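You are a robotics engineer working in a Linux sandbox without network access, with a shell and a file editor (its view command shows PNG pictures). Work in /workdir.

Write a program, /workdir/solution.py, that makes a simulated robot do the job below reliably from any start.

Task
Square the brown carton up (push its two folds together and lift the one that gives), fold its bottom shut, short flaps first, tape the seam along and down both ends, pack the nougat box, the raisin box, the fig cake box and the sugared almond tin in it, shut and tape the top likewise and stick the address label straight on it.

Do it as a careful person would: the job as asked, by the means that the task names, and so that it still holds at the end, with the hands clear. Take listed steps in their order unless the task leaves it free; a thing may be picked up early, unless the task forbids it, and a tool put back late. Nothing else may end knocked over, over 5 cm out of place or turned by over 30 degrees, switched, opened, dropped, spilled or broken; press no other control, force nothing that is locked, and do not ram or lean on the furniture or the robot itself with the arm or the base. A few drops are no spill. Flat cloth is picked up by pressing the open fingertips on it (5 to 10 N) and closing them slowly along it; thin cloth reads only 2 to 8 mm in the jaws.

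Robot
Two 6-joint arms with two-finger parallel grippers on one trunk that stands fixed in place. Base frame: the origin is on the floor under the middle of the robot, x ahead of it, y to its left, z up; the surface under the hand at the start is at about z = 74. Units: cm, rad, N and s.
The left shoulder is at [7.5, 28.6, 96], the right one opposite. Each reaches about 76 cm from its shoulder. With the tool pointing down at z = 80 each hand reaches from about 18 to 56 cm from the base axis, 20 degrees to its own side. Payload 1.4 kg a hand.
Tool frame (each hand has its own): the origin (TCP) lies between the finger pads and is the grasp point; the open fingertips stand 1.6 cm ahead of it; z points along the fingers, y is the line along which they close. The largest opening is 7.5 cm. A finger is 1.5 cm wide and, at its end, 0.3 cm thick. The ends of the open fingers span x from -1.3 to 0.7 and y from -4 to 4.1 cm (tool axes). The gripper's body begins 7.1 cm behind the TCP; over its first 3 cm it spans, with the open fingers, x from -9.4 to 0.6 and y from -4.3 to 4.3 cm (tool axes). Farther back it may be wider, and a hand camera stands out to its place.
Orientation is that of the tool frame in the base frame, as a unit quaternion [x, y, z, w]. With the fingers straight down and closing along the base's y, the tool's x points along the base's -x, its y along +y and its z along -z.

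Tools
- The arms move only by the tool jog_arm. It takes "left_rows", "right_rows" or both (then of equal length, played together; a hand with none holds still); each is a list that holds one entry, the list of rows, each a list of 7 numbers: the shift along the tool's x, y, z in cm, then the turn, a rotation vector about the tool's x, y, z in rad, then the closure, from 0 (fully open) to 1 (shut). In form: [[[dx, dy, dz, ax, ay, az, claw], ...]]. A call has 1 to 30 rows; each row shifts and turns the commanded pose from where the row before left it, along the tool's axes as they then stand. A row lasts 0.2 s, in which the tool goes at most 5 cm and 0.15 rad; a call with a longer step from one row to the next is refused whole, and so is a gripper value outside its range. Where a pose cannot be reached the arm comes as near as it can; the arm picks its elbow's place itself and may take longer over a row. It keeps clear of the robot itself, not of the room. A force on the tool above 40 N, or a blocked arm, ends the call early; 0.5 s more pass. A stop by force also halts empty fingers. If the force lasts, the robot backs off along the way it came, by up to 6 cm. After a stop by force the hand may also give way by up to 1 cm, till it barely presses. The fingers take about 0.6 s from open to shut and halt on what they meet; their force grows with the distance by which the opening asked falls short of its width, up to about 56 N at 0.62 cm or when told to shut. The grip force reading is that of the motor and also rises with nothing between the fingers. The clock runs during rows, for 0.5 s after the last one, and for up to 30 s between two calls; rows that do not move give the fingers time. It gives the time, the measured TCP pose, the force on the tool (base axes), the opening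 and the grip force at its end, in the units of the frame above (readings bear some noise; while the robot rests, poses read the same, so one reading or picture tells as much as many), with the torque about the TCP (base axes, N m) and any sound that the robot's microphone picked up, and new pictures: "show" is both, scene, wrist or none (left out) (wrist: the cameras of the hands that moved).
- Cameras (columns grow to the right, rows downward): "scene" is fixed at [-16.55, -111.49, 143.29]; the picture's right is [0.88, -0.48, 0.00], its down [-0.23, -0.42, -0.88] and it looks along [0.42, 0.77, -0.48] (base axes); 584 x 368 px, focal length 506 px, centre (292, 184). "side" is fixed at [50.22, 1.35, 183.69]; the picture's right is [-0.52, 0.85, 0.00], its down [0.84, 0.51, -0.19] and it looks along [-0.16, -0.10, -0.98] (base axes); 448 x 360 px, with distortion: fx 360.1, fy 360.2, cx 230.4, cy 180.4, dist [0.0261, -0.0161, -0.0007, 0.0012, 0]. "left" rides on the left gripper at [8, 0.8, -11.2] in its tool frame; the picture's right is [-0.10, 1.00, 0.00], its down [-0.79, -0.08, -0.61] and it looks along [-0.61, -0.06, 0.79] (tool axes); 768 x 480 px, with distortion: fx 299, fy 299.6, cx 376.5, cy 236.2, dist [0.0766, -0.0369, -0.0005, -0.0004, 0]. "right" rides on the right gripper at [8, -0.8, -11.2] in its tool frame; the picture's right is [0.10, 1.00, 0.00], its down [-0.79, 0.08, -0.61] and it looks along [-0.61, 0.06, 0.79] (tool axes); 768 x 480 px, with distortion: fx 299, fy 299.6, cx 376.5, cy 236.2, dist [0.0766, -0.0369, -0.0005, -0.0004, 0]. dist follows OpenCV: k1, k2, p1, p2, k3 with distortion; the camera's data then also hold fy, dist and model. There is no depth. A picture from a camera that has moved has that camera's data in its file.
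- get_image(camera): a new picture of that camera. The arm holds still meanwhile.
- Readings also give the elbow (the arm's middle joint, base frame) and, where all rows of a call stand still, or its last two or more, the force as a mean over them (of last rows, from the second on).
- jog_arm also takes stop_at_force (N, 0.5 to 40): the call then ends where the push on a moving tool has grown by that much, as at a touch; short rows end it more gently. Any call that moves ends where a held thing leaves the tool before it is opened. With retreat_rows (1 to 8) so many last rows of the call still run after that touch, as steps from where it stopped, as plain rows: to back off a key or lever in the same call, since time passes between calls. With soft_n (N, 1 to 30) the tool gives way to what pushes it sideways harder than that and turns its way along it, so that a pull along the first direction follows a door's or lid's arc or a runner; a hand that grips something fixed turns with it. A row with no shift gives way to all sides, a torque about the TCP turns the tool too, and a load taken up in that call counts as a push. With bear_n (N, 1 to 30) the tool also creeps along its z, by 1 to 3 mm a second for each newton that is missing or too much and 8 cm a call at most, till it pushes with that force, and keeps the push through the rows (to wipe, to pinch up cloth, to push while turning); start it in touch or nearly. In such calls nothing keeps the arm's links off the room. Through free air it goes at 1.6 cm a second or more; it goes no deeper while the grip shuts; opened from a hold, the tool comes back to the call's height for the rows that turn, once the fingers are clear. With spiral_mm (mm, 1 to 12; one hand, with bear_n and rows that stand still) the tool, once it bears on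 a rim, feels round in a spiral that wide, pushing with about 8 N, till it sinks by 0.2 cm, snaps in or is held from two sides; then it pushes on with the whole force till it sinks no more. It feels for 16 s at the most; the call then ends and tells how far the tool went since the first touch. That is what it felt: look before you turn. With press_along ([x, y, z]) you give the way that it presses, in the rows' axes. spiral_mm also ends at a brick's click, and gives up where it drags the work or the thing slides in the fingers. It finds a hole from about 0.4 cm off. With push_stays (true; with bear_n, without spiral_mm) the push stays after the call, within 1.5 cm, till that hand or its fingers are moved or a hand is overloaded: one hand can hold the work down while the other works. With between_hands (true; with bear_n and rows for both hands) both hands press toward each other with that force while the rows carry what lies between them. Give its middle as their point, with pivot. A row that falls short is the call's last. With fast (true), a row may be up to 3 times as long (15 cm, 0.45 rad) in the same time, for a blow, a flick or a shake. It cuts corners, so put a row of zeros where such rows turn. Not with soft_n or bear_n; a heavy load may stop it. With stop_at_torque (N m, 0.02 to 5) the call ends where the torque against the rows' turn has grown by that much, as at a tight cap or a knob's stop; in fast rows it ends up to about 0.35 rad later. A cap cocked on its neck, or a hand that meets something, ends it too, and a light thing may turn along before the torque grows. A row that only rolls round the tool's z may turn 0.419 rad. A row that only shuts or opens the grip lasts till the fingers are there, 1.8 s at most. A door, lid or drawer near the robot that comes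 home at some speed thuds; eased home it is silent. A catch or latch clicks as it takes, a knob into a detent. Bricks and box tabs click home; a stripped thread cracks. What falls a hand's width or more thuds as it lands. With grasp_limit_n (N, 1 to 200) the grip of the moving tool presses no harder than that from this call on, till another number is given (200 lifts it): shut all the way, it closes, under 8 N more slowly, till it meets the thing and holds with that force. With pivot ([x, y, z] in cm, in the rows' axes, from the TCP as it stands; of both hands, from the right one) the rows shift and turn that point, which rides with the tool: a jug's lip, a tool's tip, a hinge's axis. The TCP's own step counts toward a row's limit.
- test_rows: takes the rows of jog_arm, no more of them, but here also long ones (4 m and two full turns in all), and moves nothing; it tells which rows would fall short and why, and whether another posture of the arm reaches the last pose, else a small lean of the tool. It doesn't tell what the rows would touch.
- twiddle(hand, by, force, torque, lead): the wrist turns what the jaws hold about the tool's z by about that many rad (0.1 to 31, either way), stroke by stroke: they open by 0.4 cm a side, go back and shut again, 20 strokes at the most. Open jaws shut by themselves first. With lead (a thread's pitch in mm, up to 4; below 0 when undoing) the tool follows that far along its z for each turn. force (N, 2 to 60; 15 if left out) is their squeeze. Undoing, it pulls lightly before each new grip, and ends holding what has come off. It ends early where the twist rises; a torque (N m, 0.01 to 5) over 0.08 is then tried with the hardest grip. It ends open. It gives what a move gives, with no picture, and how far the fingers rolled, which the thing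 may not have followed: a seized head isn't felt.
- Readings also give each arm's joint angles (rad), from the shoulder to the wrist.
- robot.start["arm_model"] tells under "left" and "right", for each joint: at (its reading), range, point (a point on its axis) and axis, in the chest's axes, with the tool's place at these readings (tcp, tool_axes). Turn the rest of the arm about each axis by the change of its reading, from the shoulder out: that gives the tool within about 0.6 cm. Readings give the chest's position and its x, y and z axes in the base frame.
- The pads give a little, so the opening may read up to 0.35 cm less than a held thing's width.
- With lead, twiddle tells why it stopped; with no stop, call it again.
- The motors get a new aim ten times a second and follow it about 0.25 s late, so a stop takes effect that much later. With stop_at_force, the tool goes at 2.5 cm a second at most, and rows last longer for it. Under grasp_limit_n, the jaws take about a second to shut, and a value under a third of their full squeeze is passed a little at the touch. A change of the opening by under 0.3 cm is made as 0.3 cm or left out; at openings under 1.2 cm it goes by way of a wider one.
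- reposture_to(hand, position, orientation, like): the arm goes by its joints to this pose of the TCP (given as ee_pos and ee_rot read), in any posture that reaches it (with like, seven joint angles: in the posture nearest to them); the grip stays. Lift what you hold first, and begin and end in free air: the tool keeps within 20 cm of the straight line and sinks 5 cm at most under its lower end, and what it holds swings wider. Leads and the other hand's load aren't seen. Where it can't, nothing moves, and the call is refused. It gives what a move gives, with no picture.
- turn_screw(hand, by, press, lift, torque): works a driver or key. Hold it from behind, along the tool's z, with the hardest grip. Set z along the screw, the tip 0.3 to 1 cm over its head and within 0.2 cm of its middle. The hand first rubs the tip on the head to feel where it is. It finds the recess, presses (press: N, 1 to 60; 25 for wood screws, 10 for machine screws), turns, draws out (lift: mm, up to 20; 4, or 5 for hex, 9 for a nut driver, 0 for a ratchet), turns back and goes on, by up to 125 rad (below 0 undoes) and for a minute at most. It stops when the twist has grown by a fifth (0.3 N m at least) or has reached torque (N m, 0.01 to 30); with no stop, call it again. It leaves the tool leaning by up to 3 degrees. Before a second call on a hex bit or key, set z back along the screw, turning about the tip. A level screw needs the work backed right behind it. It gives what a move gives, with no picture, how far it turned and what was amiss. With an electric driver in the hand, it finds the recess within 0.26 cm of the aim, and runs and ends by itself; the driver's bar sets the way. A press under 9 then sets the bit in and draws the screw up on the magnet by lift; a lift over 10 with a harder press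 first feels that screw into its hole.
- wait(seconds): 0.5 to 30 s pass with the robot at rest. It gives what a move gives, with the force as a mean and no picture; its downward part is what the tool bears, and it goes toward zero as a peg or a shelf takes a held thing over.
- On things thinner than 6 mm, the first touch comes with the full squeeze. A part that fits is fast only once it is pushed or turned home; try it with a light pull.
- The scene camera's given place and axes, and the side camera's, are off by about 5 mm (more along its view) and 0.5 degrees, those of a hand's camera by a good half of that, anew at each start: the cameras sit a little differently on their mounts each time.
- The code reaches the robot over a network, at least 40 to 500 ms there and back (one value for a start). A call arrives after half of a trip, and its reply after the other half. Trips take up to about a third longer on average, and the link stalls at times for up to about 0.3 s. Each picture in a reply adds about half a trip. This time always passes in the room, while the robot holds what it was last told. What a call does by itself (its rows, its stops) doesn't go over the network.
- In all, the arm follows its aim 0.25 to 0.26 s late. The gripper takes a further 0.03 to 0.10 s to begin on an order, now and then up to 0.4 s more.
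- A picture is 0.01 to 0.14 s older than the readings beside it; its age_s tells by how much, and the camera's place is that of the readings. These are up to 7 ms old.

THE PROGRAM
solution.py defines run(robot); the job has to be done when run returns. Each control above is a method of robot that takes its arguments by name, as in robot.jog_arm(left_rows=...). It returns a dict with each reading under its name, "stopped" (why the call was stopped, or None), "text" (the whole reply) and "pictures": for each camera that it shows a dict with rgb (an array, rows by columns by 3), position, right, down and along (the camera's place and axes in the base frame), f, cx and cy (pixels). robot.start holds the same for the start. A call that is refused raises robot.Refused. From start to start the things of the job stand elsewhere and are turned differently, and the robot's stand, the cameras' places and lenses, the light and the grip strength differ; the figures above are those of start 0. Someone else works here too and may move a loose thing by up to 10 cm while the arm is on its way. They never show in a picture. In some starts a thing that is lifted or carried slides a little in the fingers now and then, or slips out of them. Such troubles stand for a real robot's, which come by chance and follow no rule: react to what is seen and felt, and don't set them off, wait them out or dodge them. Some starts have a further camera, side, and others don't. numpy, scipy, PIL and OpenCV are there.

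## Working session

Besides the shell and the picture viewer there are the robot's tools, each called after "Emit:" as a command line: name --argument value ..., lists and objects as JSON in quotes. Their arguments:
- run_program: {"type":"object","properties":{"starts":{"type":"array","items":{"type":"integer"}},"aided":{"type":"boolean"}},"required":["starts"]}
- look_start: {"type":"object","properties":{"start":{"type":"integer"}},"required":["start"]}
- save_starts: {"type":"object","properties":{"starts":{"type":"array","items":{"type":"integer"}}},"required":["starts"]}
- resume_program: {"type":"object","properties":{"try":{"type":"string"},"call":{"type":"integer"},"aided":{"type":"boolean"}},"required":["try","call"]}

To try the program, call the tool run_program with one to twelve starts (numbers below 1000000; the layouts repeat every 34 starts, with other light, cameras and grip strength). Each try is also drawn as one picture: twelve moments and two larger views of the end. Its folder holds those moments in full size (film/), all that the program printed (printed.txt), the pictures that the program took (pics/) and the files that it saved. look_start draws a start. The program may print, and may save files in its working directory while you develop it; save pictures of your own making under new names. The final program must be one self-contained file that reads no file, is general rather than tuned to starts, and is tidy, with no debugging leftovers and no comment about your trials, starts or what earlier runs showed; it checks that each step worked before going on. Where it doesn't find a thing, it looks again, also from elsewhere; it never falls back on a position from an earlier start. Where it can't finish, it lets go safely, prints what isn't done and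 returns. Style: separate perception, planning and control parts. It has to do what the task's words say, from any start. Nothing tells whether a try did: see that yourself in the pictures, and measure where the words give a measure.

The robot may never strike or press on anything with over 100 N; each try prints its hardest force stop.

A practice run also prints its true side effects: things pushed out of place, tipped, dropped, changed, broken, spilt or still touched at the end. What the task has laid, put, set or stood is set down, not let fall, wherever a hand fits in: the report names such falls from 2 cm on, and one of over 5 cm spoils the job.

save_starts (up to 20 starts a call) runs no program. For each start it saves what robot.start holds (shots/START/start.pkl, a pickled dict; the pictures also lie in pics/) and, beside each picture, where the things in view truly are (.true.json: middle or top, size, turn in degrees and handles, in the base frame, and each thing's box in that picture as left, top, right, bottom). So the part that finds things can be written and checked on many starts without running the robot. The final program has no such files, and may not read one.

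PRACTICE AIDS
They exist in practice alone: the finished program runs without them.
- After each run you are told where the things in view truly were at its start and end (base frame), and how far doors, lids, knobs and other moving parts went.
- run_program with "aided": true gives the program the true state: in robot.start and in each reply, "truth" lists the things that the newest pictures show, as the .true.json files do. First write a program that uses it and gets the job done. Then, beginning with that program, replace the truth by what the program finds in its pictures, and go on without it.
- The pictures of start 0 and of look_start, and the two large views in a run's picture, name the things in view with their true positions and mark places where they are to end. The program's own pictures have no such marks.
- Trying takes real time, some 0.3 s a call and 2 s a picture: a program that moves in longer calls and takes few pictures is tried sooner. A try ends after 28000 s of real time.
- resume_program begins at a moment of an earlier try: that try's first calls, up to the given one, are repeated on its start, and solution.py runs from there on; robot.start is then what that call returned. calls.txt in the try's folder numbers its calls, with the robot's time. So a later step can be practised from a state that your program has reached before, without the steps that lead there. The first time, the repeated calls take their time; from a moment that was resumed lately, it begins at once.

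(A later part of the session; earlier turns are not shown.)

```bash
cd /workdir && cat src/e_*.py src/f_*.py
```

```text
# ======================================================================================================================
# Perception: where the things are, and how far the hands and cameras are from their readings
# ======================================================================================================================
class Belief:
    """Named groups of numbers with their means and their joint covariance."""

    def __init__(self):
        self.mean, self.cov, self.slots = np.zeros(0), np.zeros((0, 0)), {}

    def __getitem__(self, name):
        return self.mean[self.slots[name]]

    def set(self, name, mean, spread):
        """Forgets what was known of the group and begins anew."""
        if name not in self.slots or len(self.slots[name]) != len(mean):
            self.slots[name] = np.arange(len(mean)) + len(self.mean)
            self.mean, self.cov = np.pad(self.mean, (0, len(mean))), np.pad(self.cov, (0, len(mean)))
        at = self.slots[name]
        self.mean[at], self.cov[at], self.cov[:, at] = mean, 0, 0
        self.loosen(name, spread)

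    def loosen(self, name, spread):
        self.cov[self.slots[name], self.slots[name]] += np.square(spread)

    def spread(self, name):
        return np.sqrt(np.diag(self.cov)[self.slots[name]])

    def rows(self, name, slope=None):
        """The rows that give the group, or a linear function of it, from all the numbers."""
        rows = np.eye(len(self.mean))[self.slots[name]]
        return rows if slope is None else slope @ rows

    def revise(self, rows, before, change, after):
        """A function of the numbers (plus noise) had the covariance before; it has now shifted and has that after."""
        gain = np.linalg.solve(before, rows @ self.cov).T
        self.mean, self.cov = self.mean + gain @ change, self.cov + gain @ (after - before) @ gain.T


def hand_slope(hand, read):
    """Shift and turn of the tool for a unit of each flaw: six joints' zeros, the arm's foot shifted and tilted."""
    axes, origins, _ = joint_axes(hand, solve_arm(hand, read)[0])
    axes, origins = np.r_[axes, [X, Y]], np.r_[origins, origins[:1], origins[:1]]
    return np.r_[np.c_[np.cross(axes, read.p - origins).T, np.eye(3)], np.c_[axes.T, np.zeros((3, 3))]]


class World:
    """The things on the table, each a shape with some unknown numbers (x, y and yaw first), and the robot's flaws."""
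    WOBBLE = vec(0.2, 0.2, 0.2, 0.007, 0.007, 0.007)
    SLIDE = vec(0.5, 0.08, 0.5, 0.012, 0.06, 0.012)

    def __init__(self):
        self.belief, self.shapes, self.held, self.casts = Belief(), {}, {}, {}
        self.floor = TABLE + FEEDER_HEIGHT + 1
        for name in ('scene', 'side'):
            self.belief.set(name, np.zeros(6), [0.6] * 3 + [0.009] * 3)
        for hand, side in zip(HANDS, (1, -1)):
            self.belief.set(hand + ' camera', np.zeros(6), [0.25] * 3 + [0.005] * 3)
            self.belief.set(hand, np.zeros(11), (0.015, 0.015, 0.015, 0.05, 0.04, 0.05, 0.012, 0.012, 1.3, 1.3, 1.3))
            for x, y, tilt in ((35, 25, 0), (45, 0, 30)):
                rows = self.belief.rows(hand, hand_slope(hand, Pose((x, y * side, 85), down(-20 * side, tilt)))[:3])
                before, noise = rows @ self.belief.cov @ rows.T, 0.7 ** 2 * np.eye(3)
                self.belief.revise(rows, before, np.zeros(3), before @ np.linalg.solve(before + noise, noise))

    def tool(self, hand, read):
        """Where the tool is when it reads so."""
        return read.nudged(hand_slope(hand, read) @ self.belief[hand])

    def reading(self, hand, pose):
        """What the tool reads when it is there."""
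        read = pose
        for _ in range(2):
            read = pose.nudged(-hand_slope(hand, read) @ self.belief[hand])
        return read

    def camera(self, view):
        """The camera's pose, the rows that give its shift and turn from the flaws, and its spread beyond that."""
        if view.name not in HANDS:
            return view.pose.nudged(self.belief[view.name]), self.belief.rows(view.name), self.WOBBLE / 8
        hand, tool = view.name, self.tool(view.name, view.tool)
        pose = tool @ (view.tool.inv() @ view.pose).nudged(self.belief[hand + ' camera'])
        carry = np.eye(6)
        carry[:3, 3:] = np.cross(np.eye(3), pose.p - tool.p).T
        rows = self.belief.rows(hand, carry @ hand_slope(hand, view.tool))
        return pose, rows + self.belief.rows(hand + ' camera', np.kron(np.eye(2), tool.R)), self.WOBBLE

    def put(self, name, shape, numbers, spread):
        self.shapes[name] = shape
        self.held.pop(name, None)
        self.belief.set(name, numbers, spread)

    def expect(self, name, place=None, spread=0.6, shape=None, rest=None):
        """The thing has come to about that place, or may have shifted; it may have another shape and further numbers."""
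        place = place or self.place(name)
        rest = self.rest(name) if rest is None else rest
        turn = 1.0 if name == TIN else 3 * spread
        self.put(name, shape or self.shapes[name], (*place.p[:2], place.yaw, *rest), (spread, spread, turn, *np.full(len(rest), 3.0)))

    def bent(self, flaps, spread=10.0):
        """The standing carton's flaps (number: angle) have been bent."""
        for flap, angle in flaps.items():
            at = self.belief.slots['carton'][4 + flap]
            self.belief.mean[at], self.belief.cov[at, at] = angle, self.belief.cov[at, at] + spread ** 2

    def guess(self, name):
        """The arguments of expect that bring the thing back, loosely, to what is now believed of it."""
        return self.place(name), 1.5, self.shapes[name], self.rest(name).copy()

    def take(self, name, hand, grip):
        """The thing rides on a tool, whose pose from it is the grip; its numbers are now how it has slid, in tool axes."""
        self.held[name] = hand, grip
        self.belief.set(name, np.zeros(6), self.SLIDE / 2)

    def remove(self, name):
        self.shapes.pop(name, None)
        self.held.pop(name, None)

    def place(self, name, numbers=None):
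        """The thing's pose on the table or, if it is held, from the tool."""
        numbers = self.belief[name] if numbers is None else numbers
        return Pose().nudged(numbers) @ self.held[name][1].inv() if name in self.held else on_table(*numbers[:3])

    def rest(self, name, numbers=None):
        """The thing's numbers beyond its place: for the carton its shear and, if it stands, its flaps' angles."""
        return (self.belief[name] if numbers is None else numbers)[6 if name in self.held else 3:]

    def blocks_of(self, name, numbers=None):
        return self.shapes[name](self.place(name, numbers), *self.rest(name, numbers))

    def blocks(self, *save):
        """The blocks of all that stands on the table, save the named things."""
        return [block for name in self.shapes if name not in (*save, *self.held, 'table') for block in self.blocks_of(name)]

    def balance(self, view):
        """Takes the camera's colour cast from what the view shows of the table."""
        cast = self.casts.get(view.name, np.zeros(3))
        points = np.stack(np.meshgrid(np.arange(30, 70, 1.5), np.arange(-60, 42, 1.5), TABLE), -1).reshape(-1, 3)
        uv = view.project(points, self.camera(view)[0])
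        tints = pick(view.tint, uv[view.inside(uv) & ~view.hidden(uv, 999)]) - TABLE_TINT
        for width in (0.2, 0.08):
            bare = (abs((tints - cast)[:, :2].sum(1)) < width) & (tints[:, 2] > -0.5)
            if bare.sum() > 150:
                cast = np.median(tints[bare], 0)
        view.cast = self.casts[view.name] = cast

    def fit(self, views, names):
        """Fits the named things and the cameras to the views; gives the fit, which learn() takes over."""
        poses, camera_rows, wobbles = zip(*map(self.camera, views))
        cuts = np.cumsum([len(self.belief[name]) for name in names] + [6] * len(views))
        rows = np.vstack([self.belief.rows(name) for name in names] + list(camera_rows))
        mean = np.concatenate([self.belief[name] for name in names] + [np.zeros(6 * len(views))])
        cov = rows @ self.belief.cov @ rows.T + np.diag(np.concatenate([np.full(cuts[len(names) - 1], 0.002), *wobbles]) ** 2)
        rest = [Block(b.pose, 2 * b.half, None, b.form) for b in self.blocks(*names)]
        mounts = {v.name: (i, poses[i].inv() @ self.tool(v.name, v.tool)) for i, v in enumerate(views) if v.name in HANDS}
        built = {}

        def scene(numbers):
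            groups = np.split(numbers, cuts[:-1])
            cameras, blocks = [p.nudged(v) for p, v in zip(poses, groups[len(names):])], []
            for name, group in zip(names, groups):
                key = (name, *group)
                if key not in built:
                    built[key] = self.blocks_of(name, group)
                if name in self.held:
                    i, mount = mounts[self.held[name][0]]
                    blocks += [block.moved(cameras[i] @ mount) for block in built[key]]
                else:
                    blocks += built[key]
            return blocks + rest, cameras

        fit = Fit(views, scene, mean, cov)
        fit.owners = np.array([name for name in names for _ in self.blocks_of(name)])
        fit.numbers = dict(zip(names, np.split(fit.mean, cuts)))
        fit.revision = rows, cov, fit.mean - mean, fit.cov
        return fit

    def learn(self, fit):
        self.belief.revise(*fit.revision)

    def spare(self, points):
        """How far the points lie within the table's near and left edges."""
        return ((self.place('table').inv() @ points)[..., :2] * (1, -1)).min(-1)

    def places(self, name):
        """The places, a centimetre apart, where the thing may be."""
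        grid = np.stack(np.meshgrid(np.arange(14.0, 92), np.arange(-85.0, 70), TABLE + 1), -1).reshape(-1, 3)
        if name == 'table':
            return grid[(grid[:, 0] < 45) & (grid[:, 1] > 20), :2]
        if 'table' in self.shapes:
            grid = grid[self.spare(grid) > 0]
        for block in self.blocks(name):
            grid = grid[block.distance(grid) > 1]
        return grid[:, :2]

    def search(self, views, name, likeness, yaws):
        """The places (x, y, yaw) all over the table at which the colours best suit the likeness."""
        return search(views, [self.camera(view)[0] for view in views], likeness(on_table(0, 0)), self.places(name), yaws)

    def elsewhere(self, views, name, guesses):
        """Rounds of guesses that differ from these in their place: the same, wherever the colours suit, and all round."""
        shifted = lambda shift: [(place.shifted(shift), 2.0, shape, rest) for place, _, shape, rest in guesses]
        yield shifted(0)
        if name in LOOKS:
            place, _, shape, rest = guesses[-1]
            likeness, yaws = (partial(hull, shape, rest), place.yaw + np.arange(-60, 61, 10)) if name == 'carton' else LOOKS[name][1:3]
            yield [(on_table(*numbers), 2.0, shape, rest) for numbers in self.search(views, name, likeness, yaws)]
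        for reach, count in ((4.5, 5), (9, 9)):
            yield from (shifted(reach * vec(*cos_sin(way), 0)) for way in np.arange(count) * 360 / count)

    def update(self, views, name, guesses=()):
        """Fits a thing as expected, or as in one of the guesses (arguments of expect), and elsewhere if it does not
        show well so; what the hands that look hold is fitted with it. Gives the fit if the thing shows."""
        held = [thing for thing, (hand, _) in self.held.items() if hand in [view.name for view in views]]
        for thing in held:
            self.belief.loosen(thing, self.SLIDE)
        before, tries = (self.belief, self.shapes[name]), []
        rounds = itertools.chain([guesses or [None]], self.elsewhere(views, name, guesses or [self.guess(name)]))
        for later, batch in enumerate(rounds):
            for guess in batch:
                self.belief, self.shapes[name] = copy.deepcopy(before[0]), before[1]
                if guess:
                    self.expect(name, *guess)
                if later:
                    self.belief.loosen(name, np.r_[0, 0, 0, np.full(len(self.rest(name)), 6)])
                fit = self.fit(views, [name, *held])
                amount, share = fit.support(name)
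                tries.append((amount * share * (1 if later else 1.15), share, fit, self.belief, self.shapes[name]))
            _, share, fit, self.belief, self.shapes[name] = max(tries, key=lambda tried: tried[0])
            if share > (0.6 if later < 2 else 0.5):
                break
        if not fit.shows(name):
            self.belief, self.shapes[name] = before
            return None
        self.learn(fit)
        return fit

    def colour(self, views, paint, points):
        """The share of the points, over the views that show them, that have the colour; None if too few show."""
        shares = []
        for view in views:
            pose = self.camera(view)[0]
            uv = view.project(points, pose)
            distance = norm(points - pose.p)
            clear = np.min([block.entry(pose.p, points) for block in self.blocks()], 0) > 1 - 0.6 / distance
            shares += list(pick(view.paint(paint), uv)[view.inside(uv) & ~view.hidden(uv, distance) & clear])
        return float(np.mean(shares)) if len(shares) > len(points) / 5 else None

    def find(self, views, name):
        """Looks for a thing all over the table; True if it is there."""
        shape, likeness, yaws, twins = LOOKS[name]
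        spread = (1.5, 1.5, 1.0 if len(yaws) == 1 else 6.0)
        tries = []
        for numbers in self.search(views, name, likeness, yaws):
            for twin in twins:
                self.put(name, shape, numbers + (0, 0, twin), spread)
                tries.append((self.fit(views, [name]), numbers + (0, 0, twin)))
        tries = [(fit, numbers) for fit, numbers in tries if fit.shows(name)]
        self.shapes.pop(name, None)
        if tries:
            fit, numbers = max(tries, key=lambda tried: tried[0].score * tried[0].support(name)[1])
            self.put(name, shape, numbers, spread)
            self.learn(fit)
        return bool(tries)


def hull(shape, rest, foot):
    """The box round the carton in one of its shapes."""
    points = rim(shape(Pose(), *rest))
    return [Block(foot @ Pose((points.min(0) + points.max(0)) / 2), np.ptp(points, axis=0), 'brown')]


def tin_likeness(foot):
    size = GOODS[TIN][0]
    return [Block(foot @ Pose(Z * size[2] / 2), size, 'gold', DRUM)]


# For each thing: its shape, the likeness that is searched for, the yaws to try, and turns that leave the likeness alike.
LOOKS = {
    'carton': (lying_carton, partial(hull, lying_carton, ()), range(-90, 90, 6), (0, 180)),
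    'table': (table_blocks, table_blocks, [0], [0]),
    'gun': (gun_blocks, gun_blocks, range(-180, 180, 10), [0]),
    'poster': (poster_blocks, poster_blocks, range(-24, 25, 6), [0]),
    'feeder': (feeder_blocks, feeder_blocks, range(-60, 61, 12), [0]),
    **{name: (partial(goods_blocks, name), partial(goods_blocks, name), range(-90, 90, 12), [0]) for name in GOODS},
    TIN: (partial(goods_blocks, TIN), tin_likeness, [0], [0]),
}


# ======================================================================================================================
# Planning: room to move
# ======================================================================================================================
TRUNK = Block(Pose((-3, 0, 60)), (36, 82, 54))


def other(hand):
    return HANDS[hand == 'left']


def tip_at(point, R, own=TIP):
    """The tool pose with that orientation which has the fingertips, or another point of its own, at the point."""
    return Pose(np.asarray(point, float) - R @ own, R)


class Push(Pose):
    """A tool pose at which the tool is to exert a force (base axes) at a point of its own."""

    def __init__(self, pose, force=(0, 0, 0), own=TIP):
        super().__init__(pose.p, pose.R)
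        self.force, self.own = np.array(force, float), np.array(own, float)


def strain(hand, pose):
    """How far the soft joints must be led past the pose for its push, short of where the arm would count as blocked."""
    if not isinstance(pose, Push):
        return np.zeros(6)
    axes, origins, _ = joint_axes(hand, solve_arm(hand, pose)[0])
    levers = np.cross(axes, pose @ pose.own - origins)
    lead = levers @ pose.force / JOINT_STIFFNESS
    return lead * min(1.0, 9.8 / max(norm(lead @ levers), 1e-6))


def arms_apart(left, right):
    """The room that the robot's own guard sees between its arms, for pairs of postures."""
    own = np.array([(-0.4, 0, -1, 1.0), (-3.6, 0, -5.6, 2.6), (-3.5, 0, -10.5, 4.6)])
    (a, r), (b, _) = arm_balls('left', left, own), arm_balls('right', right, own)
    r = r + (0, 0, 0, 0.5, 0.7, 0.8, 0, 0, 0)
    return (norm(a[:, :, None] - b[:, None]) - r[:, None] - r).min((1, 2))


def distances(blocks, points):
    """From the points to each block, along a new last axis."""
    R, p, half = (np.array(column) for column in zip(*((b.pose.R, b.pose.p, b.half) for b in blocks)))
    drum = np.array([b.form is DRUM for b in blocks])
    local = (points @ np.hstack(R)).reshape(*points.shape[:-1], -1, 3) - np.einsum('ki,kij->kj', p, R)
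    d = abs(local) - half
    d[..., drum, :2] = (norm(local[..., drum, :2]) - half[drum, 0])[..., None] * (1, 0) - (0, 99)
    return norm(np.maximum(d, 0)) + np.minimum(d.max(-1), 0)


class Room:
    """The room of an arm, and of the balls that ride on its tool; postures are joint angles as they read."""

    def __init__(self, world, hand, own, blocks=(), balls=None):
        flaws = world.belief[hand]
        self.hand, self.own, self.blocks, self.others = hand, own, list(blocks), balls
        self.zeros, self.floor = flaws[:6], world.floor
        self.foot = Pose(ARM_BASE[hand] + flaws[8:], from_rotvec((*flaws[6:8], 0))) @ Pose(-ARM_BASE[hand])

    def posture(self, pose):
        """The posture for a tool pose, and its least margin to a joint's end or to full stretch once it pushes."""
        q, stretch = solve_arm(self.hand, self.foot.inv() @ pose)
        led = q - self.zeros + strain(self.hand, pose)
        return q - self.zeros, min((led - JOINT_LOW).min(), (JOINT_HIGH - led).min(), stretch)

    def balls(self, q):
        centres, radii = arm_balls(self.hand, q + self.zeros, self.own)
        return self.foot @ centres, radii

    def trunk_gaps(self, q):
        """For each posture: the room to the trunk and to the arm's own shoulder."""
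        centres, radii = arm_balls(self.hand, q, hand_balls(0))
        trunk = TRUNK.distance(centres) - radii - 1.0
        trunk[:, 0] -= 4.4
        return np.c_[trunk.min(1), (norm(centres - ARM_BASE[self.hand]) - radii - 8)[:, :-4].min(1)]

    def gaps(self, q):
        """For each posture: the room to the trunk, the shoulder, the table, each block and the other balls."""
        centres, radii = self.balls(q)
        d = [centres[..., 2:] - self.floor]
        if self.blocks:
            d.append(distances(self.blocks, centres))
        if self.others is not None:
            d.append((norm(centres[:, :, None] - self.others[0]) - self.others[1]).min(-1, keepdims=True) - 2.0)
        return np.c_[self.trunk_gaps(q), (np.concatenate(d, -1) - radii[:, None]).min(1)]

    def route(self, start, goal, spare):
        """Postures from start to goal that keep the spare room, save near ends that have less; None if none are found."""
        ends = np.array([start, goal])
        spare = np.r_[np.minimum(spare, (1.0, 1.0, 3.0)), np.full(self.gaps(ends).shape[1] - 3, spare)]
        slack = np.minimum(self.gaps(ends) - 0.3, spare)
        weight = vec(40, 40, 30, 22, 18, 12)
        length = lambda a, b: norm((a - b) * weight)

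        def advance(a, b):
            q = np.linspace(a, b, int(length(a, b) / 1.2) + 2)
            need = np.minimum(spare, (slack + 0.2 * length(q[:, None], ends)[..., None]).min(1))
            hit = np.flatnonzero((self.gaps(q) < need).any(1))
            return q[max(hit[0] - 2, 0)] if len(hit) else b

        if advance(start, goal) is goal:
            return [start, goal]
        random, trees = np.random.default_rng(1), [[[start]], [[goal]]]
        nearest = lambda tree, q: tree[length(np.array([branch[-1] for branch in tree]), q).argmin()]
        lifted = [solve_arm(self.hand, tool_pose(self.hand, q).shifted(Z * z))[0] for z in (4, 8, 13) for q in (goal, start)]
        for i in range(700):
            a, b = trees if i % 2 else trees[::-1]
            q = a[random.integers(len(a))][-1] + random.normal(size=6) / weight * random.choice([2, 5, 12])
            q = np.clip(lifted[i] if i < len(lifted) else q, JOINT_LOW + vec(1, 1, 5, 1, 1, 1) * 0.1, JOINT_HIGH - 0.1)
            branch = nearest(a, q)
            q = advance(branch[-1], q)
            if length(q, branch[-1]) > 1:
                a.append(branch + [q])
                branch = nearest(b, q)
                met = advance(branch[-1], q)
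                if met is q:
                    path = a[-1] + branch[::-1]
                    return shortened(path if i % 2 else path[::-1], lambda p, q: advance(p, q) is q, random)
                if length(met, branch[-1]) > 2:
                    b.append(branch + [met])
        return None

    def paced(self, path):
        """Tool readings, a row apart, along a path of postures; slower at its ends and where there is little room."""
        q = np.concatenate([np.linspace(a, b, 24, endpoint=False) for a, b in zip(path, path[1:])] + [path[-1:]])
        poses = [tool_pose(self.hand, angles) for angles in q]
        steps = np.c_[[a.gap(b) for a, b in zip(poses, poses[1:])], abs(np.diff(q, axis=0)).max(1)] / (4, 0.135, 0.16)
        cost = np.r_[0, np.cumsum(steps.max(1) / np.clip(self.gaps(q[1:])[:, 2:].min(1) / 6, 0.35, 1) + 1e-9)]
        marks = np.cumsum(np.r_[0.5, np.ones(max(math.ceil(cost[-1]) - 1, 0)), 0.5])
        at = marks / marks[-1] * cost[-1]
        return [tool_pose(self.hand, angles) for angles in np.array([np.interp(at, cost, joint) for joint in q.T]).T]


def shortened(path, free, random):
    for _ in range(50):
        i, j = np.sort(random.uniform(0, len(path) - 1, 2))
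        a, b = (path[int(t)] + (path[int(t) + 1] - path[int(t)]) * (t % 1) for t in (i, j))
        if int(j) > int(i) and free(a, b):
            path = path[:int(i) + 1] + [a, b] + path[int(j) + 1:]
    return path
```

```bash
cd /workdir && sed -n 1,380p src/g_*.py
```

```text
# ======================================================================================================================
# Planning: the stances of each step, and where on the table they have room
# ======================================================================================================================
EDGE, FINGER_ROOM = vec(0.5, 0, 1.6), 3.6


def footprint(place, length=LENGTH + 2 * BOARD, width=WIDTH + 2 * BOARD):
    """The room over a rectangle on the table."""
    return Block(place, (length, width, 200))


def shortfall(have, need, scale):
    return np.maximum(need - np.ravel(have), 0) / scale


class Plan:
    """A step at a place of the carton (x along it). FREE: the numbers that it may choose, with usual value and leeway."""
    FREE = {}
    OPENING, SPARE, OVERHANG, LEFTMOST = 3.0, 2.4, 0.0, 19.0
    thing, lack = 'carton', 0.0

    def __init__(self, place=None, **given):
        self.place = place
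        vars(self).update({name: usual for name, (usual, _) in self.FREE.items()}, **given)

    def at(self, place):
        moved = copy.copy(self)
        moved.place = place
        return moved

    def follow(self, world):
        """Takes over where the thing is now believed to be."""
        self.place = world.place(self.thing)

    def stances(self):
        """Key stances, each a pose or push for one hand or both."""
        return []

    def footprints(self):
        """The room that the carton takes up in this step."""
        return [footprint(self.place)]

    def own(self, hand):
        return hand_balls(self.OPENING)

    def obstacles(self, world):
        return world.blocks(self.thing, *GOODS)

    def wants(self, world):
        """What the stances lack in reach and room; 1 is a slight lack, 4 is none left."""
        stances, blocks, wants, led = self.stances(), self.obstacles(world), [], {}
        for hand in HANDS:
            poses = {i: stance[hand] for i, stance in enumerate(stances) if hand in stance}
            if poses:
                room = Room(world, hand, self.own(hand), blocks)
                q, margins = map(np.array, zip(*map(room.posture, poses.values())))
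                led[hand] = dict(zip(poses, q + [strain(hand, pose) for pose in poses.values()]))
                centres, radii = room.balls(q)
                wants += [shortfall(margins, 0.16, 0.04), shortfall(room.trunk_gaps(np.array(list(led[hand].values()))), 1.5, 0.5),
                          shortfall((distances(blocks, centres).min(-1) - radii).min(1), self.SPARE, self.SPARE / 4),
                          shortfall((centres[..., 2] - TABLE - radii)[:, 19:].min(1), 1.2, 0.3)]
        pairs = [i for i, stance in enumerate(stances) if len(stance) == 2]
        if pairs:
            wants.append(shortfall(arms_apart(*(np.array([led[hand][i] for i in pairs]) for hand in HANDS)), 3.2, 0.6))
        return np.concatenate(wants + [self.crowding(world)])

    def crowding(self, world):
        """What the carton lacks in room among the things, within the table's edges and beside the place for the goods."""
        if not self.footprints():
            return np.zeros(0)
        low = rim(world.blocks('carton', *GOODS))
        low = low[low[:, 2] < TABLE + 9]
        return shortfall([(block.distance(low).min() - 2.4, world.spare(rim([block])).min() + self.OVERHANG,
                           (self.LEFTMOST - rim([block])[:, 1].max()) / 4) for block in self.footprints()], 0, 0.6)

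    def taken(self, world):
        """Balls (x, y, z, radius) that the arms take up in this step."""
        balls = []
        for hand, pose in (item for stance in self.stances() for item in stance.items()):
            room = Room(world, hand, self.own(hand))
            centres, radii = room.balls(room.posture(pose)[0])
            balls.append(np.c_[centres[0], radii])
        return np.vstack(balls)


def tune(world, plans, leeway=()):
    """Sets the plans' free numbers and, given a leeway, their common place (x, y, yaw); gives the worst lack left."""
    free = [(plan, name, *values) for plan in plans for name, values in plan.FREE.items()]
    first, moves = plans[0].place, len(leeway)
    place_of = lambda steps: on_table(*(vec(*first.p[:2], first.yaw) + steps * leeway))

    def residuals(steps):
        for (plan, name, usual, spread), step in zip(free, steps[moves:]):
            setattr(plan, name, usual + spread * step)
        for plan in plans if moves else ():
            plan.place = place_of(steps[:3])
        return np.concatenate([steps] + [plan.wants(world) for plan in plans])

    starts = np.zeros((1, moves + len(free)))
    if moves and residuals(starts[0]).max() > 2:
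        grid = np.array([(x, y, turn) for x in np.arange(-1.2, 1.3, 0.4) for y in np.arange(-2.8, 2.9, 0.35) for turn in (-2, -1, 0, 1)])
        crowded = np.array([max(plan.at(place_of(at)).crowding(world).max() for plan in plans) for at in grid])
        grid = grid[crowded < crowded.min() + 3]
        starts = np.pad(grid[np.random.default_rng(0).permutation(len(grid))[:80]], ((0, 0), (0, len(free))))
        starts = starts[np.argsort([norm(residuals(steps)) for steps in starts])]
    found = []
    while len(starts) and len(found) < 5:
        steps = starts[0]
        starts = starts[norm(starts - steps) > 1.1]
        if len(steps):
            steps = optimize.least_squares(residuals, steps, bounds=(-3, 3), ftol=1e-2, xtol=1e-2, max_nfev=25).x
        found.append(steps)
        if residuals(steps)[len(steps):].max() < 0.8:
            break
    steps = min(found, key=lambda steps: norm(residuals(steps)))
    plans[0].lack = residuals(steps)[len(steps):].max()
    return plans[0].lack


def best_of(world, plans, enough=0.3):
    """The first of the plans that lacks next to nothing, else the one that lacks least."""
    tried = []
    for plan in plans:
        plan.lack = plan.wants(world).max()
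        if plan.lack < enough:
            return plan
        tried.append(plan)
    return min(tried, key=lambda plan: plan.lack)


def suits(world, plan):
    """Whether the carton stands about as well for the plan where it is as at the plan's place."""
    place = world.place('carton')
    return (place.gap(plan.place) < vec(0.8, 0.05)).all() or tune(world, [plan.at(place)]) < max(1.5, plan.lack + 0.6)


class Sliding(Plan):
    """Fingertips press on the flat carton, at the given points of it, and slide it from start toward the place."""
    FREE = dict(bow_x=(0, 3), bow_y=(0, 3), bow_turn=(0, 0.1))
    OPENING, OVERHANG = 0.0, 7.0
    SIZE, PRESS = (24.6, 37.4), 5.0
    points, shares = {}, np.linspace(0, 1, 9)[1:-1]

    def pose(self, share):
        """The carton at that share of its way; one hand alone does not turn it."""
        bow, turn = 4 * share * (1 - share), wrap(self.place.yaw - self.start.yaw) * (len(self.points) != 1)
        x, y, _ = self.start.toward(self.place, share).p + bow * vec(self.bow_x, self.bow_y, 0)
        return on_table(x, y, self.start.yaw + turn * (share + bow * self.bow_turn))

    def follow(self, world):
        self.start = world.place('carton')

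    def pressing(self, share, z=0.7, force=0.0):
        stance = {}
        for hand, point in self.points.items():
            side, at = (1 if hand == 'left' else -1), self.pose(share) @ vec(*point, z)
            out, way = at - ARM_BASE[hand], self.pose(share + 0.02) @ vec(*point, z) - at
            own = vec(-0.25, 0.3 * side, 1.6)
            R = rot(Z, heading(out)) @ rot(Y, -np.interp(norm(out[:2]), (44, 68), (22, 54))) @ down(-90 * side)
            stance[hand] = Push(tip_at(at, R, own), force * (0.35 * unit(way) - Z), own)
        return stance

    def stances(self):
        return [self.pressing(share, 0.7, self.PRESS) for share in self.shares] if self.points else []

    def footprints(self):
        return [footprint(self.pose(share), *self.SIZE) for share in self.shares if 0 < share < 1]

    def stroke(self, world):
        """The plan for the points under which the carton gets farthest, with the shares of the way that it gets."""
        ring = [vec(x, y) for x in (-9, 0, 9) for y in (-15, -7, 7, 15) if x or abs(y) > 7]
        leftward = lambda point: (self.start.R[:2, :2] @ point)[1]
        options = [dict(left=point, right=-point) for point in sorted(ring, key=leftward, reverse=True) if leftward(point) > 0]
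        options += [{hand: vec(0, 0)} for hand in HANDS]
        worst, turn, strokes = max(tune(world, [self]) + 0.5, 3.0), abs(wrap(self.place.yaw - self.start.yaw)), []
        for points in options:
            stroke, gone, lacks = copy.copy(self), [], []
            stroke.points = points
            for share in np.linspace(0, 1, 9):
                stroke.shares = [share]
                tips = np.array([push @ push.own for push in stroke.pressing(share).values()])
                lacks.append(np.r_[stroke.wants(world), shortfall(world.spare(tips), 3, 0.5)].max())
                if lacks[-1] > worst:
                    break
                gone.append(share)
            stroke.shares = gone
            if len(gone) > 1:
                useful = len(points) == 2 or norm(self.place.p - self.start.p) > 2.5
                strokes.append((gone[-1] * (1 if len(points) == 2 else 0.4 if turn > 3 else 1.1) * useful - 0.02 * max(lacks[:len(gone)]), stroke))
        return max(strokes, key=lambda scored: scored[0])[1] if strokes else None


class Squaring(Plan):
    """The left fingers pin a flap of the flat carton's lower side; the right ones push the right fold in and lift it."""
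    FREE = dict(rim_tilt=(55, 3), pin_tilt=(42, 3), lift_tilt=(8, 7), left_tilt=(69, 3), right_tilt=(69, 3))
    OPENING, AJAR = 0.0, 10
    # The wall's angle; then the pushes toward the hinge and across the wall, the radius, the fingers' lean and their x.
    CRACK = np.array([(0, 3.5, 0, 15.2, 28, -4), (5, 3.5, 1, 15.2, 30, -4), (25, 3, 1, 15.2, 36, -4), (44, 2, 1, 15.0, 42, -4),
                      (62, 1.2, 1.3, 14.6, 46, -4)])
    LIFT = np.array([(5, 0, 0, 14.6, 32, -4), (13, 1.5, 1, 14.1, 42, -4), (25, 1, 1, 13.8, 54, -4), (45, 0.5, 1, 13.4, 60, -3),
                     (65, 0, 1, 12.7, 60, 0.5), (87, 0, 1, 11.7, 54, 4), (138, 0, 1, 11.7, 34, 4)])
    LOWER_TIP, LEFT_TIP, RIGHT_TIP = vec(-0.25, -FULL_GAP / 2, 1.6), vec(-0.25, 0.3, 1.6), vec(-0.25, -0.3, 1.6)

    @property
    def fold(self):
        """On the table under the lower side's right fold, at the bottom flaps' hinge."""
        return self.place @ Pose((-HEIGHT / 2, -3.5, 0))

    def follow(self, world):
        super().follow(world)
        self.opened = 90 - next(iter(world.rest('carton')), 88)

    def rim(self, x, z):
        """The open jaws' lower finger, which is thin enough for the rim that the lower flap shows beyond the upper one."""
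        return self.fold @ tip_at((x, 19.3, z), rot(Y, -self.rim_tilt) @ down(-90), self.LOWER_TIP)

    def pin(self, x, z):
        return self.fold @ tip_at((x, 9, z), rot(Y, -self.pin_tilt) @ down(-90), self.LEFT_TIP)

    def raising(self, table, own, angle, force, flat):
        """That point of the right hand with the wall raised so far; flat is the y and z at which it meets the flat fold."""
        inward, across, radius, lean, x = (np.interp(angle, table[:, 0], column) for column in table.T[1:])
        c, s = cos_sin(angle)
        pose = self.fold @ tip_at((x, flat[0] + 15.2 - radius * c, flat[1] + radius * s), rot(X, lean) @ down(0, self.lift_tilt), own)
        return Push(pose, force * self.fold.R @ (vec(0, s, c) * across + vec(0, c, -s) * inward), own)

    def crack(self, angle, force=0.0, flat=(-15.3, 0.3)):
        """The pad of the open jaws' lower finger on the fold."""
        return self.raising(self.CRACK, self.LOWER_TIP, angle, force, flat)

    def lift(self, angle, force=1.0, flat=(-15.3, 0.3)):
        """The shut fingers under the wall."""
        return self.raising(self.LIFT, self.RIGHT_TIP, angle, force, flat)

    def under(self, angle):
        """The shut fingers beside the wall that stands so far up."""
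        return self.lift(max(min(angle, 87) - 9, 5), 0, (-17.2, 0.3))

    def stances(self):
        pinned = Push(self.pin(-6, 0.7), -9 * Z, self.LEFT_TIP)
        sequel = Upending(start=self.fold @ Pose((HEIGHT / 2 + 0.8, LENGTH / 2, 0)), left_tilt=self.left_tilt, right_tilt=self.right_tilt)
        return [dict(left=self.rim(-9, 0.2), right=self.crack(0, 0, (-17.5, 0.3))), dict(left=self.rim(-7, 0.2), right=self.crack(62, 1)),
                dict(left=self.pin(-9, 1.5), right=self.under(22)), *sequel.first_stances(),
                *(dict(left=pinned, right=self.lift(angle)) for angle in (25, 45, 87, 138))]

    def footprints(self):
        return [footprint(self.place @ Pose((0.2, 3.9, 0)), 23, 42.8), footprint(self.fold @ Pose((-9, 12, 0)), 3, 8)]


class Upending(Plan):
    """Both hands pinch the side flaps of the lying carton (at start, x away from its mouth) and roll it onto its far end."""
    FREE = dict(left_tilt=(69, 3), right_tilt=(69, 3), left_retilt=(60, 6), right_retilt=(60, 4))
    HALF, DEPTH, GRIP, LEAN, TURN = SHORT_WALL, 22.3, 6.2, 0, -90
    OPENING = 3.4

    @property
    def mouth(self):
        return self.start @ Pose(X * -10)

    @property
    def end(self):
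        return self.place.spun(self.TURN) @ Pose(X * (self.GRIP + self.HALF - LONG_WALL - SHORT_WALL + BOARD / 2))

    def rolled(self, turn, second, lift=0.0, back=0.0):
        """The hands with the carton rolled so far, in their first grip or in their second, which they take at 50 degrees."""
        c, s = cos_sin(turn)
        under = self.mouth.toward(self.end, np.interp(turn, (0, 50, 90), (0, 0.5, 1))) if turn else self.mouth
        tilts = (self.left_retilt + 50, self.right_retilt + 50) if second else (self.left_tilt, self.right_tilt)
        return {hand: (under @ tip_at((0, side * self.HALF, self.DEPTH * s + self.GRIP * c + lift),
                                      rot(Y, turn - tilt) @ rot(X, -side * self.LEAN) @ down())).ahead(-back)
                for hand, side, tilt in zip(HANDS, (1, -1), tilts)}

    def follow(self, world):
        shear = math.radians(world.rest('carton')[0])
        self.start = world.place('carton') @ Pose((0.8, WIDTH / 2 - (self.GRIP - BOARD) * math.tan(shear), 0))

    def bringings(self, lying, start):
        """Plans for drawing the carton, by one side flap, from where it is lying to a better start."""
        grips = [lying.inv() @ self.mouth @ tip_at((0, side * self.HALF, self.GRIP), down(0, tilt)) for tilt in (62, 70) for side in (1, -1)]
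        return (Bringing(start @ self.start.inv() @ lying, start=lying, hand=hand, grip=grip) for hand in HANDS for grip in grips)

    def first_stances(self):
        return [self.rolled(0, False, 0, 3.6)]

    def stances(self):
        return [*self.first_stances(), self.rolled(50, False), self.rolled(50, True), self.rolled(90, True, 1), self.rolled(90, True, 0, 5)]


class Righting(Upending):
    """The same for the carton that lies on a short wall with its bottom shut."""
    FREE = dict(Upending.FREE, left_tilt=(60, 4), right_tilt=(60, 4))
    HALF, DEPTH, GRIP, LEAN, TURN = LONG_WALL, 15.2, 11.0, 9, 0

    def follow(self, world):
        self.start = world.place('carton')


class Bringing(Plan):
    """One hand pinches an upright flap of the open carton (at start) and draws the carton to the place."""
    OPENING = 5.0

    @classmethod
    def options(cls, place, start, hinge):
        return (cls(place, start=start, hand=hand, grip=Pose(R=rot(Z, 90 * flap - 90)) @ tip_at(
                    (0, (SHORT_WALL, LONG_WALL)[flap % 2], hinge + 4.8), down(roll, tilt)))
                for tilt in (15, 30, 0, 45) for flap in (1, 3, 0, 2) for hand in HANDS[::-1] for roll in (0, 180))

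    def follow(self, world):
        self.start = world.place(self.thing)

    def way(self):
        return [self.start.toward(self.place, share).shifted(Z * 0.4) @ self.grip for share in np.linspace(0, 1, 6)]

    def stances(self):
        way = self.way()
        return [{self.hand: pose} for pose in (way[0].ahead(-5), *way, way[-1].ahead(-5))]


class Drawing(Bringing):
    """The right hand draws the tape gun (at start) to the place by the end of its handle."""
    OPENING, SPARE = 6.5, 1.0
    thing, hand = 'gun', 'right'

    @classmethod
    def options(cls, place, start):
        return (cls(place, start=start, grip=GUN_ROLLER @ gun_grip(tilt, -25.5)) for tilt in (45, 38, 52))

    def footprints(self):
        return []


class Folding(Plan):
    """Stances on the upper flaps, whose hinges are at the given height. Flaps 0 to 3 are those at +x, +y, -x and -y."""
    BENT = 24

    @property
    def across(self):
        return self.place.spun(-90)

    def long_pinch(self, flap, angle, lead=0.0, up=0.0):
        """The right hand's pinch on the end of a long flap that is bent in so far."""
        side = flap - 2
        tilt = 75 if flap == 3 and self.hinge == BOTTOM_UP else 68
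        hinge = self.across @ Pose((LONG_WALL * side, -8.9 if flap == 3 else -7.8, self.hinge), rot(Y, -angle * side))
        return hinge @ tip_at((0, 0, 4.3 + up), rot(Y, -lead * side) @ down(90, tilt))

    def leaving(self, flap):
        """The way of the opened fingers off a long flap that has sprung back."""
        return [self.long_pinch(flap, 41, 0, 1.5).ahead(-2), self.long_pinch(flap, 40, 0, 4.5).ahead(-3.6)]

    def pair(self, frame, half, hinge, x, orientations, angle, force, out, up):
        """Both hands' open jaws on the backs of the flaps at the frame's left and right, which are folded so far."""
        c, s = cos_sin(angle)
        own = vec(-1 + 1.5 * ramp(angle, 30, 60), 0, 1.6)
        point = lambda side: (x, side * (half + out - 5.8 * s + 0.2 * c), hinge + up + 5.8 * c + 0.2 * s)
        force = force * ramp(angle, 25, 50)
        return {hand: Push(frame @ tip_at(point(side), R, own), frame.R @ vec(0, -side * c, -s) * force, own)
                for hand, side, R in zip(HANDS, (1, -1), orientations)}


class Tucking(Folding):
    """With the carton across: the short flaps are creased and folded, and the near long flap is bent over them."""
    FREE = dict(crease_tilt=(36, 6), left_lean=(22, 7), right_lean=(3, 7), left_tilt=(36, 5), hold_lean=(10, 6))
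    creasers = {0: 'left', 2: 'left'}

    def short_pinch(self, flap, angle, back=0.0):
        side = 1 - flap
        hinge = self.across @ Pose((1.8, SHORT_WALL * side, self.hinge - HINGE_DROP), rot(X, angle * side))
        return (hinge @ tip_at((0, 0, 4.8), down(0, self.crease_tilt))).ahead(-back)

    def shorts(self, angle, force=0.0, out=0.0, up=0.0):
        orientations = rot(Y, -self.left_lean) @ down(-90, self.left_tilt), rot(Y, -self.right_lean) @ down(90, 45)
        return self.pair(self.across, SHORT_WALL, self.hinge - HINGE_DROP, 0, orientations, angle, force, out, up)

    def hold(self, x, y, z, lean=0.0):
        """The left fingers' slanted edge laid over both short flaps."""
        return self.across @ tip_at((x, y, self.hinge + z), rot(Y, -self.hold_lean - lean) @ rot(X, -44) @ down(90), vec(-1, 0, 1.6))
```

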